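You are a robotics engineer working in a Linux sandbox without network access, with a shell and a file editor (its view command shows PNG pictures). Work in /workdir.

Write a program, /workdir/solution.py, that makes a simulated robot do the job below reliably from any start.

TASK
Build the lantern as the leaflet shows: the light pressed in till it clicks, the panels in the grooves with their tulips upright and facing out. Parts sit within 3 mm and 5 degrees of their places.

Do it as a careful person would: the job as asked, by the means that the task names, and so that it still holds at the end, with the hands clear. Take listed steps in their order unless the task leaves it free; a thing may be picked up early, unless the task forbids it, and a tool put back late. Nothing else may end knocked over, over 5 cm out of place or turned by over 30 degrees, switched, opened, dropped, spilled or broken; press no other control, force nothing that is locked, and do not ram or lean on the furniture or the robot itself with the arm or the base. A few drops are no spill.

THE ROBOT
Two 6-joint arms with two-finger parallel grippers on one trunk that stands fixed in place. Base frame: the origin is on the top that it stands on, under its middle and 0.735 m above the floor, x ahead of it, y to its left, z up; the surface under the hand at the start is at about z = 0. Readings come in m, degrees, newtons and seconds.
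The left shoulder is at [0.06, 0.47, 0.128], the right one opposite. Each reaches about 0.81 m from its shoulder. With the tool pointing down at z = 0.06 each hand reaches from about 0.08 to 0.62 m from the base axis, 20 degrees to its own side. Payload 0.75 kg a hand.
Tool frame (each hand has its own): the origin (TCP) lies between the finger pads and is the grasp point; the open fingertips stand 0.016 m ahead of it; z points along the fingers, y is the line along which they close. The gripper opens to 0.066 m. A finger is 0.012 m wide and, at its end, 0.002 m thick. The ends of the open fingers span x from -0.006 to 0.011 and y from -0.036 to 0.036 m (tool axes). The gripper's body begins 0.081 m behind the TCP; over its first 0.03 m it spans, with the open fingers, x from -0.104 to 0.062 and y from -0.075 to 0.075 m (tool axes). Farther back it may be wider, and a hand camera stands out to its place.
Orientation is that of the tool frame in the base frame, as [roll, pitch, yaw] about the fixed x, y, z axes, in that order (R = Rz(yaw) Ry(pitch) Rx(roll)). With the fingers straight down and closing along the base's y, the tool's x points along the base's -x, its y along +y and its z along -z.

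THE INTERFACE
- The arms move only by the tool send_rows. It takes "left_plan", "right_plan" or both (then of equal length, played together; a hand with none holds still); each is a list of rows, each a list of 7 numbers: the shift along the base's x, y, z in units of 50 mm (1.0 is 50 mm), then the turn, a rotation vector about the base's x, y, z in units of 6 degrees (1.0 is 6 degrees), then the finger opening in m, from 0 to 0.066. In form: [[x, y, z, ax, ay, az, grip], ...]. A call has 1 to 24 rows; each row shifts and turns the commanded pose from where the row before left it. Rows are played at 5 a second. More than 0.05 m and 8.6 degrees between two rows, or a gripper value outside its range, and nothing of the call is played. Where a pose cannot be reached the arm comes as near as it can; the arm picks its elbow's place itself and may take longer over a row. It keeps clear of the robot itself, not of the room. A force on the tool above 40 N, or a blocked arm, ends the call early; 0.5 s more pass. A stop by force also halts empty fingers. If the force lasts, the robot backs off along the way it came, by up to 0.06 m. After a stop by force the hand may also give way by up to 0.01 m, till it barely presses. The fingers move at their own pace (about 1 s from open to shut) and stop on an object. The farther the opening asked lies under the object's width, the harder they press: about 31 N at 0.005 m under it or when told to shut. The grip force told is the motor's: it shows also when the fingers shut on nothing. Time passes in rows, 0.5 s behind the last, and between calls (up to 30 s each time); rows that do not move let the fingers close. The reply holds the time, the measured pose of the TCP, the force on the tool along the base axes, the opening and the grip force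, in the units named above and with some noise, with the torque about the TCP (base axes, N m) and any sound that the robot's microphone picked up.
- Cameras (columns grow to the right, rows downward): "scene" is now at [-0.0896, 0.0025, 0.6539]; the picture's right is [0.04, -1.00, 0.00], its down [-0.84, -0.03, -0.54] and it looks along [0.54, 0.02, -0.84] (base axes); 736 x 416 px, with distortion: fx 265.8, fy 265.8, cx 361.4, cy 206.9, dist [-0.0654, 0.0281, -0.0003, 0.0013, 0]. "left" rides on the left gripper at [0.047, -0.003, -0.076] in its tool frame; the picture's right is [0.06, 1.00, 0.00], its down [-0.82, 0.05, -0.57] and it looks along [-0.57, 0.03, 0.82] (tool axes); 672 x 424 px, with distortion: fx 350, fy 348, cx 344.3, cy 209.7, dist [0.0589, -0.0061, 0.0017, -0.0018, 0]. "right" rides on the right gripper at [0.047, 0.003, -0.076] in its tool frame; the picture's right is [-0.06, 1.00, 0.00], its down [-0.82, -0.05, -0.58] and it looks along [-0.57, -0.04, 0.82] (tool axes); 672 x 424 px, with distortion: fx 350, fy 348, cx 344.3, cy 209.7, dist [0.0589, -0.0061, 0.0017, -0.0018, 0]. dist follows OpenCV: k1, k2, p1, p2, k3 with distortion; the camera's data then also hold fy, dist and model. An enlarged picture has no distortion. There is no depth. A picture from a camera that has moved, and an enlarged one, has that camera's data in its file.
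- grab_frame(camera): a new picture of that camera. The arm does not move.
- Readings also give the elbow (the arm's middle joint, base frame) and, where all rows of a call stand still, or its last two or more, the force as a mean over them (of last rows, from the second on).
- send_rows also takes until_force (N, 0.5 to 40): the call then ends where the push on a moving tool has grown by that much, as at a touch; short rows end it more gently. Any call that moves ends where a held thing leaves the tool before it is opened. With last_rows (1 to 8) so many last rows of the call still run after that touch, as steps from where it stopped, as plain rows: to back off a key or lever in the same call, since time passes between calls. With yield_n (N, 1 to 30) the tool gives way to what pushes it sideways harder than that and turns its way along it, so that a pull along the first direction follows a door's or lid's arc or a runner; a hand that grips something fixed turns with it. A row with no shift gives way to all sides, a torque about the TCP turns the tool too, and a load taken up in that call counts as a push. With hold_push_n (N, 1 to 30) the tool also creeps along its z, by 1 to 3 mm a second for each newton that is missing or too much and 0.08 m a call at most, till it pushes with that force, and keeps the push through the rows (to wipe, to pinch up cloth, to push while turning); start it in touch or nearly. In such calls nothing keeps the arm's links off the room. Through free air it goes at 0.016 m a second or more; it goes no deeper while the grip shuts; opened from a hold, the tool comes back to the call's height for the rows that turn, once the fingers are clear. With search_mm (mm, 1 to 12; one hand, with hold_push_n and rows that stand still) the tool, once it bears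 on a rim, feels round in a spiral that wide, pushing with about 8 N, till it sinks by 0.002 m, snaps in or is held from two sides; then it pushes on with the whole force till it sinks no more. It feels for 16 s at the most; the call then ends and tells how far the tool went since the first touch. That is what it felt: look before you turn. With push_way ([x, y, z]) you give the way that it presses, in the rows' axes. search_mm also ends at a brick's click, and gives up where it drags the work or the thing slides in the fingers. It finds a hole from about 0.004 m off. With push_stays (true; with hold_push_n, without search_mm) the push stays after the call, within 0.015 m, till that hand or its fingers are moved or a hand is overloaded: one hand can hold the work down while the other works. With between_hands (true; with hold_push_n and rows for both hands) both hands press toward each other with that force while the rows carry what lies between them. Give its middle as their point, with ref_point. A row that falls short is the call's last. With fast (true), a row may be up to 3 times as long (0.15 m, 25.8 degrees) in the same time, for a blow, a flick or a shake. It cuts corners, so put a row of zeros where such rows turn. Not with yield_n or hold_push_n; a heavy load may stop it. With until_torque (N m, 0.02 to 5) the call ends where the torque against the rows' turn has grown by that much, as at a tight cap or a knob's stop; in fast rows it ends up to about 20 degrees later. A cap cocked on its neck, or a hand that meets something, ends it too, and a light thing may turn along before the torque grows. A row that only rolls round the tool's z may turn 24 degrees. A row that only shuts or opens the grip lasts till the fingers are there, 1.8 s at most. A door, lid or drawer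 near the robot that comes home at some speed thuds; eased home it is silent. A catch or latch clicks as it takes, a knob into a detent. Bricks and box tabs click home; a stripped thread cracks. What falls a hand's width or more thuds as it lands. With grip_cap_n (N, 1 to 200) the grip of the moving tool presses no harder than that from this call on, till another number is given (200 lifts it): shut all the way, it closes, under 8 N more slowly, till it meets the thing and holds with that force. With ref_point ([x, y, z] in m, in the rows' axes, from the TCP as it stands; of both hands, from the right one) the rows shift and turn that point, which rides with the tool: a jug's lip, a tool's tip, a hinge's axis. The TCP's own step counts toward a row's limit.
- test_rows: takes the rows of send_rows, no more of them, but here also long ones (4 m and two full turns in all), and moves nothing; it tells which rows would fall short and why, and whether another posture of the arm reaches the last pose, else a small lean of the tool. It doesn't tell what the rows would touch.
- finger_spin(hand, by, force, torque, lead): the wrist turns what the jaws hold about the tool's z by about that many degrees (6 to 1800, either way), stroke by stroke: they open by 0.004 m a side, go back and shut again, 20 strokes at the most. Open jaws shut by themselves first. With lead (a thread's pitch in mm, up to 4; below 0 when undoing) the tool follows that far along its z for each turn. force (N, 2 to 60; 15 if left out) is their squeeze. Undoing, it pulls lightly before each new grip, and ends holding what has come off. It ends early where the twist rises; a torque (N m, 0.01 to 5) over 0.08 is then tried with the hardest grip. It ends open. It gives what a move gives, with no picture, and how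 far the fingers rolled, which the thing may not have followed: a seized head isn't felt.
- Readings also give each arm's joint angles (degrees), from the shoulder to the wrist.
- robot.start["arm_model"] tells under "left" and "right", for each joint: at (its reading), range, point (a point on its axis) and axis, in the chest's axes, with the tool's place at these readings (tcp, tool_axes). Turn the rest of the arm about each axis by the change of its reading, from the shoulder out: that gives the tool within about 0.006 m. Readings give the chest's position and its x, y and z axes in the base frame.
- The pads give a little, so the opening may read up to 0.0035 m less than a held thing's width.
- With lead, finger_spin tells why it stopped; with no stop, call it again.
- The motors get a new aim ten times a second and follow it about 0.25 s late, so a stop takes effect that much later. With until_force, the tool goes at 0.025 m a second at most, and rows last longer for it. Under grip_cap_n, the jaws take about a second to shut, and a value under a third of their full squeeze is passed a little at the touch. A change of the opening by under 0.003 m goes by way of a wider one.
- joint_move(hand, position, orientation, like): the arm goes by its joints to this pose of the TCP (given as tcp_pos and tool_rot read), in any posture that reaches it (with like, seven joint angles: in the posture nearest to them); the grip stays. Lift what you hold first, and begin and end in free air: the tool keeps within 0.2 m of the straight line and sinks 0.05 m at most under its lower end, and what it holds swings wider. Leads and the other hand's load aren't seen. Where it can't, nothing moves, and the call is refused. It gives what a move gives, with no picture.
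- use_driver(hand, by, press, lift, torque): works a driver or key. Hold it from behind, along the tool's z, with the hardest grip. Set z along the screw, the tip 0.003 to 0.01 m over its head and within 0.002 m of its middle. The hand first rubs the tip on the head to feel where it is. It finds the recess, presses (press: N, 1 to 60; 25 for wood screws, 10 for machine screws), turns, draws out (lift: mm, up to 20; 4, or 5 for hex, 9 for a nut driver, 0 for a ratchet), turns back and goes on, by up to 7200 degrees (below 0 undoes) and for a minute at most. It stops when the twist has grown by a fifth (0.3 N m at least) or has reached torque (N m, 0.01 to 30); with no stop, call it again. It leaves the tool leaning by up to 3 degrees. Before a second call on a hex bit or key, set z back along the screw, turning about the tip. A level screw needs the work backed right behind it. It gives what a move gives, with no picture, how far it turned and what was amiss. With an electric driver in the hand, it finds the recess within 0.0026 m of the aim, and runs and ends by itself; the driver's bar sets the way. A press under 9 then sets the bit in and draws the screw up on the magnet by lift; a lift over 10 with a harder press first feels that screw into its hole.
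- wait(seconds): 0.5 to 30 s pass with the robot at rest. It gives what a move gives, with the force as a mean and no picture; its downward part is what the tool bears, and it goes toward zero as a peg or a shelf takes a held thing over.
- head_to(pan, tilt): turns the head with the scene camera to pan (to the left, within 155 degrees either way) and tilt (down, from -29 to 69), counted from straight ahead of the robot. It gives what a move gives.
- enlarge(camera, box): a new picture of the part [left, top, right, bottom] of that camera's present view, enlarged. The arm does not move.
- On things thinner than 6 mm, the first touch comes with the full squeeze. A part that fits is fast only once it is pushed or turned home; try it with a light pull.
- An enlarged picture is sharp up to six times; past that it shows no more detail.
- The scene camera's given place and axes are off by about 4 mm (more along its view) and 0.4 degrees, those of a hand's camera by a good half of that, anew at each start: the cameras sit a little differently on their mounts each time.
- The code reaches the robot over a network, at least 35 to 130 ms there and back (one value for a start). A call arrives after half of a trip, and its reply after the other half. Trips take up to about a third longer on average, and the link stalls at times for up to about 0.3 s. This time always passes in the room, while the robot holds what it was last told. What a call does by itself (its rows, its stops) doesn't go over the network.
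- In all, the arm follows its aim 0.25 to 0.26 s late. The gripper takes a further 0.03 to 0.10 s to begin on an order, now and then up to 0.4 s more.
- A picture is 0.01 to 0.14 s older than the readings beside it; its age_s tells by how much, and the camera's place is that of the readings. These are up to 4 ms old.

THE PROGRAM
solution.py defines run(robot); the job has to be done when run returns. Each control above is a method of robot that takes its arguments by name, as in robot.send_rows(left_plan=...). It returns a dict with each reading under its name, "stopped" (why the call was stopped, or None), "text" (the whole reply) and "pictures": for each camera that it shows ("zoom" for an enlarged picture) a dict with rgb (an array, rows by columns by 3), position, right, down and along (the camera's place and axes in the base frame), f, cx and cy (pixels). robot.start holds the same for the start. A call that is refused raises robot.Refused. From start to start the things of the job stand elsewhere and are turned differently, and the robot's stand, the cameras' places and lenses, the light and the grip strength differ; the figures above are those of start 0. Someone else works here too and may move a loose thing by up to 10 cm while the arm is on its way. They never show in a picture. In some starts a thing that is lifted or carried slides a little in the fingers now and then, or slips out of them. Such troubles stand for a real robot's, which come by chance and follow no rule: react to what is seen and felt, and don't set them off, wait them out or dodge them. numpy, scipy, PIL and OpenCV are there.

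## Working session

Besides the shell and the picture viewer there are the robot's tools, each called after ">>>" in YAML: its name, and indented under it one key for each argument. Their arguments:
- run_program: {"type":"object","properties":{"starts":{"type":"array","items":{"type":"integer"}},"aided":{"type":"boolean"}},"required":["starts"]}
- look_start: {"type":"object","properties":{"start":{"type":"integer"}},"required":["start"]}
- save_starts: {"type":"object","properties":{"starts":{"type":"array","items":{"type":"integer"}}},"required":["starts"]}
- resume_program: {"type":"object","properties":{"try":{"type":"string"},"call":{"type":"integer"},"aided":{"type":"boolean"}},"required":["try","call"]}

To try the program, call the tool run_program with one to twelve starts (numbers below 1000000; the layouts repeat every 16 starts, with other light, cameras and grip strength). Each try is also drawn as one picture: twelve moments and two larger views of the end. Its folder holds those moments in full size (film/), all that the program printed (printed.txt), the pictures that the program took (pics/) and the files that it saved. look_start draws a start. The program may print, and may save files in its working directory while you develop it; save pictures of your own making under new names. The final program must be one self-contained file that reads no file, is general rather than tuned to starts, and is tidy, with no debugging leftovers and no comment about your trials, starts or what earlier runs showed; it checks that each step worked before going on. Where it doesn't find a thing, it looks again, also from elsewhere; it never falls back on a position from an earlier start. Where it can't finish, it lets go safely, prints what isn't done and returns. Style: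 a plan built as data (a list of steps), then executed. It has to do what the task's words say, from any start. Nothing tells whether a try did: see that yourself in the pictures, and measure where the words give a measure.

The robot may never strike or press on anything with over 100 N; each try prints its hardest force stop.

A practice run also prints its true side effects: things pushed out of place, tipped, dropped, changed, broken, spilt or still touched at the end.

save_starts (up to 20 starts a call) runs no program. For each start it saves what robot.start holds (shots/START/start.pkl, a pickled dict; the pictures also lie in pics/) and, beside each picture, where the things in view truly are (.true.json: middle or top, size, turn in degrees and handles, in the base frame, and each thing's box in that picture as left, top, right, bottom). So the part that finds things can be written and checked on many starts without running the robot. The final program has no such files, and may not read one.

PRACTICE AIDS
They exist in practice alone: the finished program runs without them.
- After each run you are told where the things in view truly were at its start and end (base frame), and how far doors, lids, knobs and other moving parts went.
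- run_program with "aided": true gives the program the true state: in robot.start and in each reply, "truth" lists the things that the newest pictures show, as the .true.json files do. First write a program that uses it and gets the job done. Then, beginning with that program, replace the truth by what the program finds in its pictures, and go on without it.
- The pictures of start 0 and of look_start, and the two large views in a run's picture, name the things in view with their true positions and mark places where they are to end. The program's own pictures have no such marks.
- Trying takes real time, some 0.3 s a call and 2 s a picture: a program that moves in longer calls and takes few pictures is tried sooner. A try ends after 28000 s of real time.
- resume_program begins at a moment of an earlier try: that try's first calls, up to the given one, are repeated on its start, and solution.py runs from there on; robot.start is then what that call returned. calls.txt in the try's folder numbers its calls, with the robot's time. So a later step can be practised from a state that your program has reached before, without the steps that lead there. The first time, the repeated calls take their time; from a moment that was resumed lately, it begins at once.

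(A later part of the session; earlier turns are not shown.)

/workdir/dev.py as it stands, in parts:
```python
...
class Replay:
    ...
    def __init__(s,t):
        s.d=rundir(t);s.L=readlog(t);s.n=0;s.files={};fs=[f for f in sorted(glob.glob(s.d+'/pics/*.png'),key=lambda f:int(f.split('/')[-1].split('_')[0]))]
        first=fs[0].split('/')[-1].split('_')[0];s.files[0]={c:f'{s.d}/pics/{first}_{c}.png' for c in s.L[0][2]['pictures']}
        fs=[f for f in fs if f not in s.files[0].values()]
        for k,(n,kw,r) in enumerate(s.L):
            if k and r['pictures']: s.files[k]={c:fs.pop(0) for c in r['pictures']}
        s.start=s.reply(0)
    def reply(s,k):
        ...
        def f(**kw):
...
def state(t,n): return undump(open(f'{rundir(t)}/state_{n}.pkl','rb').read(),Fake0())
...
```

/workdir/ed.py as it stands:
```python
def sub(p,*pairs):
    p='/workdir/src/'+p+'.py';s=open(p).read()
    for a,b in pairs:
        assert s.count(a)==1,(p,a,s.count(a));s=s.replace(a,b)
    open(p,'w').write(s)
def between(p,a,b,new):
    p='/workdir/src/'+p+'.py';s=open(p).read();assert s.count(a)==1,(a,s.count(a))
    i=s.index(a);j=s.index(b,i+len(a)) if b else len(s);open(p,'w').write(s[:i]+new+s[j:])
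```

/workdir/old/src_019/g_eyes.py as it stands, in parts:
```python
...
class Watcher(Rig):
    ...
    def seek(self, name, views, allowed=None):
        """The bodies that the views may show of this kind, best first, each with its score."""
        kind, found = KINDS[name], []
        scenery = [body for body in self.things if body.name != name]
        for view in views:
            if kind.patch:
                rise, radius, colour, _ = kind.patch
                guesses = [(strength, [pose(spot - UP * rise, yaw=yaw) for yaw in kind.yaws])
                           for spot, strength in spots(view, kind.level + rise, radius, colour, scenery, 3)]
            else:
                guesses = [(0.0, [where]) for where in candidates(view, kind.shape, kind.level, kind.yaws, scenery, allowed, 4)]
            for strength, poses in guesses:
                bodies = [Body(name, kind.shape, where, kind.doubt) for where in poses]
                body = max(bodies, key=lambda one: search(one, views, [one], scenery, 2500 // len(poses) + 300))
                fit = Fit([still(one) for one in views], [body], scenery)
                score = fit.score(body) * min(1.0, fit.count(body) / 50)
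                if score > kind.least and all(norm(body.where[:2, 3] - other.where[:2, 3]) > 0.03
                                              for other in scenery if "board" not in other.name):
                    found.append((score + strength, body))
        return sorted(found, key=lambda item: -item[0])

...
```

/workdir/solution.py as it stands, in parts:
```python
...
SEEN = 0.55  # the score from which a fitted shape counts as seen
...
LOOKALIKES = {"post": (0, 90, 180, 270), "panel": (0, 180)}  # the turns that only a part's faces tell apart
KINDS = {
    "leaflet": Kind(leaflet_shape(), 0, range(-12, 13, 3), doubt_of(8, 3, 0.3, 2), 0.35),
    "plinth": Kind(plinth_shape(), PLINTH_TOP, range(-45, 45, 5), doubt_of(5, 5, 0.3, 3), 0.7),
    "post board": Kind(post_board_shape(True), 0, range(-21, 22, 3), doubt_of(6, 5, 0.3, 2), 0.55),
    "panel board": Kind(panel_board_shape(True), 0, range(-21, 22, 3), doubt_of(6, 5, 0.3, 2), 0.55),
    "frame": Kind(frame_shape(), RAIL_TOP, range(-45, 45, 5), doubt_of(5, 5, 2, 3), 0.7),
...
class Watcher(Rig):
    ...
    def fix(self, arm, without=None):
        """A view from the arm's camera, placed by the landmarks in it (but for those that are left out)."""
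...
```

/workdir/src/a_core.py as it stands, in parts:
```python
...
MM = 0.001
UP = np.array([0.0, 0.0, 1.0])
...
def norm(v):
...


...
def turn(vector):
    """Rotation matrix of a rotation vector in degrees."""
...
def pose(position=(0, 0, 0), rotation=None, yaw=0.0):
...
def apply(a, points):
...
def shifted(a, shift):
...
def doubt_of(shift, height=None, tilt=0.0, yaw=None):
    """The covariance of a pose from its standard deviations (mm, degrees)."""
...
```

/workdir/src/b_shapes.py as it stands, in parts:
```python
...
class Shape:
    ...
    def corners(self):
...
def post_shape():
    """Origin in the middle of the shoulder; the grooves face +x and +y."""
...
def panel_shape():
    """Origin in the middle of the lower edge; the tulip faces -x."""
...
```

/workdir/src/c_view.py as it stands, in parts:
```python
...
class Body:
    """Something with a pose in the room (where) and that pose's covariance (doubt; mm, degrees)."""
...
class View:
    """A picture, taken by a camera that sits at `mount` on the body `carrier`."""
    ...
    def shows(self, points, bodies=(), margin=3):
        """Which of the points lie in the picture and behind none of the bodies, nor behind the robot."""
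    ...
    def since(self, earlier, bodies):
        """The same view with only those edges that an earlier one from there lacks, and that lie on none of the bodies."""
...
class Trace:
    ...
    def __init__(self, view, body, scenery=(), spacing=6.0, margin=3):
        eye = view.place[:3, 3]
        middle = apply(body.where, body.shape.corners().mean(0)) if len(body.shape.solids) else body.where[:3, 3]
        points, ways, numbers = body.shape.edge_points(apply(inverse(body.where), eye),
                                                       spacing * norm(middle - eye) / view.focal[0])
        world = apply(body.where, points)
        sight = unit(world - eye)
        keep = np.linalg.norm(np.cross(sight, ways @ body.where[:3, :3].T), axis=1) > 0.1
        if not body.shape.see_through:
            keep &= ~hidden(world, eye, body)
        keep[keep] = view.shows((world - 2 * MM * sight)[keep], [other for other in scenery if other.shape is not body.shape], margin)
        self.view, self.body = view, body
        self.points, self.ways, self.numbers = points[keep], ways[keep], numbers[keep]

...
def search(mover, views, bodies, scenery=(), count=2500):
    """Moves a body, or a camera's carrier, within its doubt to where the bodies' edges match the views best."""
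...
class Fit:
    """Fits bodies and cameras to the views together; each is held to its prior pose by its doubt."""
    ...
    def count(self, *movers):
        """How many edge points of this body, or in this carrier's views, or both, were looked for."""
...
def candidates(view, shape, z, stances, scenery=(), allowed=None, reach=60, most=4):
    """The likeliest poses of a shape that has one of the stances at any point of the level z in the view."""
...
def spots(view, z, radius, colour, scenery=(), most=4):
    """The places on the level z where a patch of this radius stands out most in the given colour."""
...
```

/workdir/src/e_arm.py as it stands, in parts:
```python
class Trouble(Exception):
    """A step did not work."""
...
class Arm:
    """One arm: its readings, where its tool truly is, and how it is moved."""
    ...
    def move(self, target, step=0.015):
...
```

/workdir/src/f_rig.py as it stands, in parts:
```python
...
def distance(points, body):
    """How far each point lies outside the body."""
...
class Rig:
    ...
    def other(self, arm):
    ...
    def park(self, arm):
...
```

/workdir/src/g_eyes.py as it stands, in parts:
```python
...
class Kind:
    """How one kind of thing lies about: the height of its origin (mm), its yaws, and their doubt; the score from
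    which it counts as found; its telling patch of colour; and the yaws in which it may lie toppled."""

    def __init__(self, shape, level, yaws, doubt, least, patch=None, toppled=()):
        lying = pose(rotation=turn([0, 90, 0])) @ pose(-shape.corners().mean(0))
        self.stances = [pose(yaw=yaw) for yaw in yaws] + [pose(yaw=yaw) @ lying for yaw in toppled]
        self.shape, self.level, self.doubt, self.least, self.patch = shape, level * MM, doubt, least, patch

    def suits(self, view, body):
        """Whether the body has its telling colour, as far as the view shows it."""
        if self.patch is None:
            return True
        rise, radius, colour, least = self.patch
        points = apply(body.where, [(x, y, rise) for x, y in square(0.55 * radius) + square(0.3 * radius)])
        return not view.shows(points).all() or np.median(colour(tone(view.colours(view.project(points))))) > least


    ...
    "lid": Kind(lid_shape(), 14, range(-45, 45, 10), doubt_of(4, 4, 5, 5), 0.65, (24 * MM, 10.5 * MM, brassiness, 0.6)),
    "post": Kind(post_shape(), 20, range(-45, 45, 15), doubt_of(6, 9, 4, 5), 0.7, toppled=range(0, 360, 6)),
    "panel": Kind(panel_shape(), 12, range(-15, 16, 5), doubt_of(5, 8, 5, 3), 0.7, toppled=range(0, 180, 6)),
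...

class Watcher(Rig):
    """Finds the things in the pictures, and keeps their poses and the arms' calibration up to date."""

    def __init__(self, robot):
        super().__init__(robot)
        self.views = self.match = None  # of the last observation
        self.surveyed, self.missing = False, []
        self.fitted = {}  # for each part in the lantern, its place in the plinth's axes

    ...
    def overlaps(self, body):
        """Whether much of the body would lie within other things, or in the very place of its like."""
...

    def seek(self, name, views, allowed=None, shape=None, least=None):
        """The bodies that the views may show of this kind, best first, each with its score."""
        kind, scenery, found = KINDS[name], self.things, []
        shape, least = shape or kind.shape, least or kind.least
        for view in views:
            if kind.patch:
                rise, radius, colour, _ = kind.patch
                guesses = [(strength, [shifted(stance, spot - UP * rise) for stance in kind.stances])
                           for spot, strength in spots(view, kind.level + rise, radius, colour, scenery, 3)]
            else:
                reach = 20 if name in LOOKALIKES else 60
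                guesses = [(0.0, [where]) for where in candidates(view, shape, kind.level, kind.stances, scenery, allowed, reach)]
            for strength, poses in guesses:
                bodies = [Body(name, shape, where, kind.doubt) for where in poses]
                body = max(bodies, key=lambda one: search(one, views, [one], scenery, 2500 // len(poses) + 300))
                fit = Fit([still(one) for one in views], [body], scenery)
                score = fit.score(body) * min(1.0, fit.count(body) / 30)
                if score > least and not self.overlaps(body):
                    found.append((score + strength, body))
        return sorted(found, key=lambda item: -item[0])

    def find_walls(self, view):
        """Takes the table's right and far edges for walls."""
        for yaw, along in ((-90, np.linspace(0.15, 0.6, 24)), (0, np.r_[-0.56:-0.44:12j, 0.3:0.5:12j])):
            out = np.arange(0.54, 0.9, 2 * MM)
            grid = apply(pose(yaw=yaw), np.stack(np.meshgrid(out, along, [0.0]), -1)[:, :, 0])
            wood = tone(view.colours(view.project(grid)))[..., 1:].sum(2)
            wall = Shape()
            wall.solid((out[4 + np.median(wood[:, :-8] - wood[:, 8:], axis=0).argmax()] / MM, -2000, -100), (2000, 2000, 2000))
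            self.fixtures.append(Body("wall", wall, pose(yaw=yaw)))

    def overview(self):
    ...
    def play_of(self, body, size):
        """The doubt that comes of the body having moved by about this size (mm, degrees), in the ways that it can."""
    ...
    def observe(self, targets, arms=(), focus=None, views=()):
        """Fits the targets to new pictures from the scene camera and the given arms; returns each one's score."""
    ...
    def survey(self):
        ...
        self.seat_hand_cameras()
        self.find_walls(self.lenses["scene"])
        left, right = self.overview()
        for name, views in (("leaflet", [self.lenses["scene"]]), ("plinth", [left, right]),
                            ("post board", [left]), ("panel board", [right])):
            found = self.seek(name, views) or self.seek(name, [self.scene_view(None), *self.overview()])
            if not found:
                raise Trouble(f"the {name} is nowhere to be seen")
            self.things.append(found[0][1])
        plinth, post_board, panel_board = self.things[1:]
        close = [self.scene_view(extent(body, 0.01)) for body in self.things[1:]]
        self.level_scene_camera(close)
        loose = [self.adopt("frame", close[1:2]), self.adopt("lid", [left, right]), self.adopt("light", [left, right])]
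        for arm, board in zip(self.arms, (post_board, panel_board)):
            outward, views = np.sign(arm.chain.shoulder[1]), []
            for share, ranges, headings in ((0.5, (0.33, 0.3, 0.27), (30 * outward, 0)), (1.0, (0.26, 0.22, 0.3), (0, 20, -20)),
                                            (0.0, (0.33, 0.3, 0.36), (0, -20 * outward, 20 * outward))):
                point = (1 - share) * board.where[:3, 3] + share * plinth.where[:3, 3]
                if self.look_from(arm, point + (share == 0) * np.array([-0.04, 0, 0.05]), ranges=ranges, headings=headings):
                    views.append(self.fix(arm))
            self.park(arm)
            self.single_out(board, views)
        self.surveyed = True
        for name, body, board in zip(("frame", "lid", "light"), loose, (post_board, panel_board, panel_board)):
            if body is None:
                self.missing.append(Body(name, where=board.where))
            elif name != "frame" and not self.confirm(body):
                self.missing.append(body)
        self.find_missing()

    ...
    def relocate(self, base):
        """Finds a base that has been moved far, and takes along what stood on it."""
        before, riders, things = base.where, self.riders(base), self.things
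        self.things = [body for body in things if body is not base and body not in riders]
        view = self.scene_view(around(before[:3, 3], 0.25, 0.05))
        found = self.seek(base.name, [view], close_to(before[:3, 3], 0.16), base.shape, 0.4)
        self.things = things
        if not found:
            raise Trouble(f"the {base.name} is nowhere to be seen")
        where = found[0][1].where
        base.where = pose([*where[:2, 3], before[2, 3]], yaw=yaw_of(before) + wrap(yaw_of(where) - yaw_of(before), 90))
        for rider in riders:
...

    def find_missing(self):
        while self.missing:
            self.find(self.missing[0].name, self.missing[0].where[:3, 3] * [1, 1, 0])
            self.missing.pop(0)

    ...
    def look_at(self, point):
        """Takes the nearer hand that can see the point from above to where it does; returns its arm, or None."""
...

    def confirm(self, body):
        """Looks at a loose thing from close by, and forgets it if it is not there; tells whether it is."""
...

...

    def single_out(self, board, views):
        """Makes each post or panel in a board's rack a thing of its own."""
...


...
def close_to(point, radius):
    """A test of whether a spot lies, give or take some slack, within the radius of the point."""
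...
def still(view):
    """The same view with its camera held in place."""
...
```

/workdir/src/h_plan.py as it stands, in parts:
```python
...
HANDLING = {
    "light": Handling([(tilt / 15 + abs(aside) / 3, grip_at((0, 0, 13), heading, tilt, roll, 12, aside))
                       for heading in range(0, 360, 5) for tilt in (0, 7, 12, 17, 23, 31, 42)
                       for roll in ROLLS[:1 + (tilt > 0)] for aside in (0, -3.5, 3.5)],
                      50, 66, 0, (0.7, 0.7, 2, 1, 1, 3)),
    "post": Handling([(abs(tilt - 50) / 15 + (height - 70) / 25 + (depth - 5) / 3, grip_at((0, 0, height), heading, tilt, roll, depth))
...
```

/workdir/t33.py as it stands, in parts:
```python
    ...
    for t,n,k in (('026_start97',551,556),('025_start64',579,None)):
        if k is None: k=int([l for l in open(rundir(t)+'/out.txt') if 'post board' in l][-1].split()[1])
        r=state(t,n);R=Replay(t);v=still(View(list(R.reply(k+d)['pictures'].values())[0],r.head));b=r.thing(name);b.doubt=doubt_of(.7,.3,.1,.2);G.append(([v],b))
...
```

```bash
cd /workdir && cat > /tmp/e.py <<'E'
from ed import *
between('g_eyes','    """How one kind of thing lies about','    def suits(','''    """One way in which a thing lies about: the height (mm) of its origin, or of its middle if it has toppled, its
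    yaws, and their doubt; the score from which it counts as found; and its telling patch of colour."""

    def __init__(self, shape, level, yaws, doubt, least, patch=None, toppled=False):
        rest = pose(rotation=turn([0, 90, 0])) @ pose(-shape.corners().mean(0)) if toppled else pose()
        self.shape, self.level, self.stances = shape, level * MM, [pose(yaw=yaw) @ rest for yaw in yaws]
        self.doubt, self.least, self.patch = doubt, least, patch

''')
between('g_eyes','    "post": Kind(','class Watcher','''    "post": Kind(post_shape(), 24, range(-45, 45, 15), doubt_of(6, 9, 2, 6), 0.68),
    "panel": Kind(panel_shape(), 15, range(-15, 16, 5), doubt_of(5, 8, 5, 3), 0.68),
}
TOPPLED = {
    "post": Kind(post_shape(), 18, range(0, 360, 6), doubt_of(5, 7, 5, 3), 0.68, toppled=True),
    "panel": Kind(panel_shape(), 14, range(0, 180, 6), doubt_of(5, 8, 5, 3), 0.68, toppled=True),
}


''')
between('g_eyes','    def seek(self','    def find_walls','''    def seek(self, name, views, allowed=None, kind=None):
        """The bodies of this name that the views may show, the likeliest first."""
        kind, scenery, found = kind or KINDS[name], self.things, []
        for view in views:
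            if kind.patch:
                rise, radius, colour, _ = kind.patch
                guesses = [(strength, [shifted(stance, spot - UP * rise) for stance in kind.stances])
                           for spot, strength in spots(view, kind.level + rise, radius, colour, scenery, 3)]
            else:
                reach = 20 if name in LOOKALIKES and kind is KINDS[name] else 60
                guesses = [(0.0, [where])
                           for where in candidates(view, kind.shape, kind.level, kind.stances, scenery, allowed, reach)]
            for strength, poses in guesses:
                bodies = [Body(name, kind.shape, where, kind.doubt) for where in poses]
                body = max(bodies, key=lambda one: search(one, views, [one], scenery, 2500 // len(poses) + 300))
                fit = Fit([still(one) for one in views], [body], scenery)
                score = fit.score(body) * min(1.0, fit.count(body) / 30)
                if score > kind.least and not self.overlaps(body):
                    found.append((score + strength, body))
        return [body for _, body in sorted(found, key=lambda item: -item[0])]

''')
between('g_eyes','    def confirm(self','    def single_out','''    def confirm(self, body, least=SEEN):
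        """Looks at a loose thing from close by, and forgets it if it is not there; tells whether it is."""
        arm = self.look_at(apply(body.where, body.shape.corners().mean(0)))
        body.doubt = body.doubt + self.play_of(body, 1.5)
        if self.observe([body], [arm] if arm else [])[0] < least or self.overlaps(body):
            self.things.remove(body)
        return body in self.things

    def adopt(self, name, views, arms=(), allowed=None, kind=None):
        """Seeks one more loose thing in the views; takes in, and yields, each find that enlarged views bear out."""
        kind = kind or KINDS[name]
        for body in self.seek(name, views, allowed, kind)[:3]:
            self.things.append(body)
            if self.observe([body], arms)[0] > kind.least and all(kind.suits(view, body) for view in views):
                yield body
            else:
                self.things.remove(body)

    def find(self, name, near):
        """Looks for a loose thing with the scene camera, then with the hands; tells whether it is found. A post or
        panel, which any straight edges resemble, is sought only where the scene has changed."""
        for arm in self.arms:
            self.park(arm)
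        views, allowed = self.overview(), close_to(near, 0.35)
        if name in TOPPLED:
            parts = [body for body in self.things if body.name in HANDLING]
            views = [view.since(earlier, parts) for view, earlier in zip(views, self.first_views)]
            return any(self.confirm(body, kind.least) for kind in (KINDS[name], TOPPLED[name])
                       for body in self.adopt(name, views, (), allowed, kind))
        return any(self.confirm(body) for looks, arms in self.comb(views, near) for body in self.adopt(name, looks, arms, allowed))

    def comb(self, views, near):
        """Yields these views, then views from the hands of the likeliest places not yet seen, each with its arms."""
        yield views, []
        grid = np.array(list(itertools.product(np.arange(0.08, 0.75, 0.025), np.arange(-0.7, 0.7, 0.025), [0.03])))
        hope = np.all([distance(grid, other) > 0 for other in self.things + self.fixtures], axis=0)
        hope = hope * np.exp(-np.linalg.norm(grid - near, axis=1) / 0.2)
        close = np.exp(-0.5 * (np.linalg.norm(grid - grid[:, None], axis=2) / 0.05) ** 2)
        for _ in range(14):
            hope *= np.where(np.any([view.shows(grid, self.things, 25) for view in views], axis=0), 0.15, 1)
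            best = (close @ hope * (hope > 0)).argmax()
            hope *= 1 - 0.7 * close[best]
            arm = self.look_at(grid[best])
            if arm:
                views = [self.fix(arm)]
                yield views, [arm]

''')
sub('g_eyes',('''            self.find(self.missing[0].name, self.missing[0].where[:3, 3] * [1, 1, 0])
''','''            if not self.find(self.missing[0].name, self.missing[0].where[:3, 3] * [1, 1, 0]):
                raise Trouble(f"the {self.missing[0].name} is nowhere to be seen")
'''),
('self.things.append(found[0][1])','self.things.append(found[0])'),
('''        loose = [self.adopt("frame", close[1:2]), self.adopt("lid", [left, right]), self.adopt("light", [left, right])]
''','''        self.first_views = self.overview()
        loose = {name: next(self.adopt(name, views), None)
                 for name, views in (("frame", close[1:2]), ("lid", self.first_views), ("light", self.first_views))}
'''),
('''        for name, body, board in zip(("frame", "lid", "light"), loose, (post_board, panel_board, panel_board)):
            if body is None:
                self.missing.append(Body(name, where=board.where))
''','''        for name, body in loose.items():
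            if body is None:
                self.missing.append(Body(name, where=(post_board if name == "frame" else panel_board).where))
'''),
('''        self.surveyed, self.missing = False, []
''','''        self.surveyed, self.missing, self.first_views = False, [], []
'''),
('''        found = self.seek(base.name, [view], close_to(before[:3, 3], 0.16), base.shape, 0.4)
''','''        kind = copy.copy(KINDS[base.name])
        kind.shape, kind.least = base.shape, 0.4
        found = self.seek(base.name, [view], close_to(before[:3, 3], 0.16), kind)
'''),('where = found[0][1].where','where = found[0].where'))
sub('c_view',('[other for other in scenery if other.shape is not body.shape]','[other for other in scenery if other.shape is not body.shape]'))
sub('g_eyes',('Body(name, kind.shape, where, kind.doubt)','Body(name, copy.copy(kind.shape), where, kind.doubt)'))
E
PYTHONPATH=. python3 /tmp/e.py; cat > t37.py <<'E'
from dev import *
for t in sys.argv[1:]:
    R=Replay(t);n=int([l for l in open(R.d+'/out.txt') if 'TROUBLE' in l][0].split()[1]);rig=state(t,n);part=rig.move.part;rig.things.remove(part);near=rig.move.origin.places[0][:3,3]
    k=next(k for k in range(n,len(R.L)) if all(R.L[j][1].get('camera')=='scene' and np.diff(R.L[j][1].get('box',[0,0,700])[0:3:2])>300 for j in (k,k+1)))
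    for a in rig.arms:a.load=None;a.joints=Arm.PARKED
    V=lambda j:View(list(R.reply(j)['pictures'].values())[0],rig.head,blockers=[b for a in rig.arms for b in a.bodies()])
    k0=next(k for k in range(1,30) if all(R.L[j][1].get('camera')=='scene' for j in (k,k+1)));vs=[]
    for d in (0,1):
        v,o=V(k+d),V(k0+d);K=lambda v:np.array([[v.focal[0],0,v.centre[0]],[0,v.focal[1],v.centre[1]],[0,0,1]])
        o.smooth=cv2.warpPerspective(o.smooth,K(v)@np.linalg.inv(K(o)),tuple(v.size));vs.append(v.since(o,[b for b in rig.things if b.name in HANDLING]))
    for kind in (KINDS['post'],TOPPLED['post']):
        t0=time.time();f=rig.seek('post',vs,close_to(near,.35),kind)
        print(t,k,'%.0fs'%(time.time()-t0),[(apply(b.where,[0,0,.064])/MM).round().tolist() for b in f[:6]])
E
python3 t37.py 027_start2 027_start3 027_start4
```

```text
027_start2 139 3s [[334.0, 308.0, 88.0], [332.0, 306.0, 87.0], [181.0, -1.0, 75.0], [309.0, 293.0, 98.0], [176.0, -33.0, 79.0]]
027_start2 139 4s [[397.0, 346.0, 21.0], [395.0, 346.0, 24.0], [442.0, 378.0, -4.0]]
027_start3 178 3s [[199.0, 214.0, 72.0], [196.0, 211.0, 79.0], [80.0, -20.0, 91.0], [72.0, -23.0, 82.0], [150.0, -28.0, 91.0], [243.0, 34.0, 97.0]]
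027_start3 178 6s [[147.0, 36.0, 33.0], [146.0, -97.0, 28.0], [145.0, 18.0, 26.0], [147.0, -49.0, 23.0], [144.0, -96.0, 32.0], [147.0, -77.0, 23.0]]
027_start4 302 4s [[117.0, -64.0, 101.0]]
027_start4 302 5s [[304.0, 347.0, 8.0], [174.0, -101.0, 12.0], [176.0, -113.0, 4.0], [187.0, -114.0, -3.0], [307.0, 335.0, 10.0]]
```

```bash
cd /workdir && ls && wc -l src/* && cat build.sh
```

```text
big.py
build.sh
dev.py
devrun.py
e1.py
e2.py
e3.py
ed.py
mont.py
o.sh
o1.txt
o2.txt
old
pics
plot.py
rep.py
res.sh
runs
s.sh
shots
solution.py
src
start0
state_tmp.py
synth.py
t1.py
t10.py
t11.py
t12.py
t13.py
t14.py
t15.py
t16.py
t17.py
t18.py
t19.py
t2.py
t20.py
t21.py
t22.py
t23.py
t24.py
t25.py
t26.py
t27.py
t28.py
t29.py
t3.py
t30.py
t31.py
t32.py
t33.py
t34.py
t35.py
t36.py
t37.py
t4.py
t5.py
t6.py
t7.py
t8.py
t9.py
    86 src/a_core.py
   226 src/b_shapes.py
   328 src/c_view.py
    66 src/d_chain.py
   271 src/e_arm.py
   176 src/f_rig.py
   451 src/g_eyes.py
   146 src/h_plan.py
   317 src/i_work.py
    45 src/y_main.py
  2112 total
#!/bin/bash
cd /workdir; cat src/[a-y]_*.py devrun.py "$@" > solution.py; python3 -c "import ast;ast.parse(open('solution.py').read())"
```

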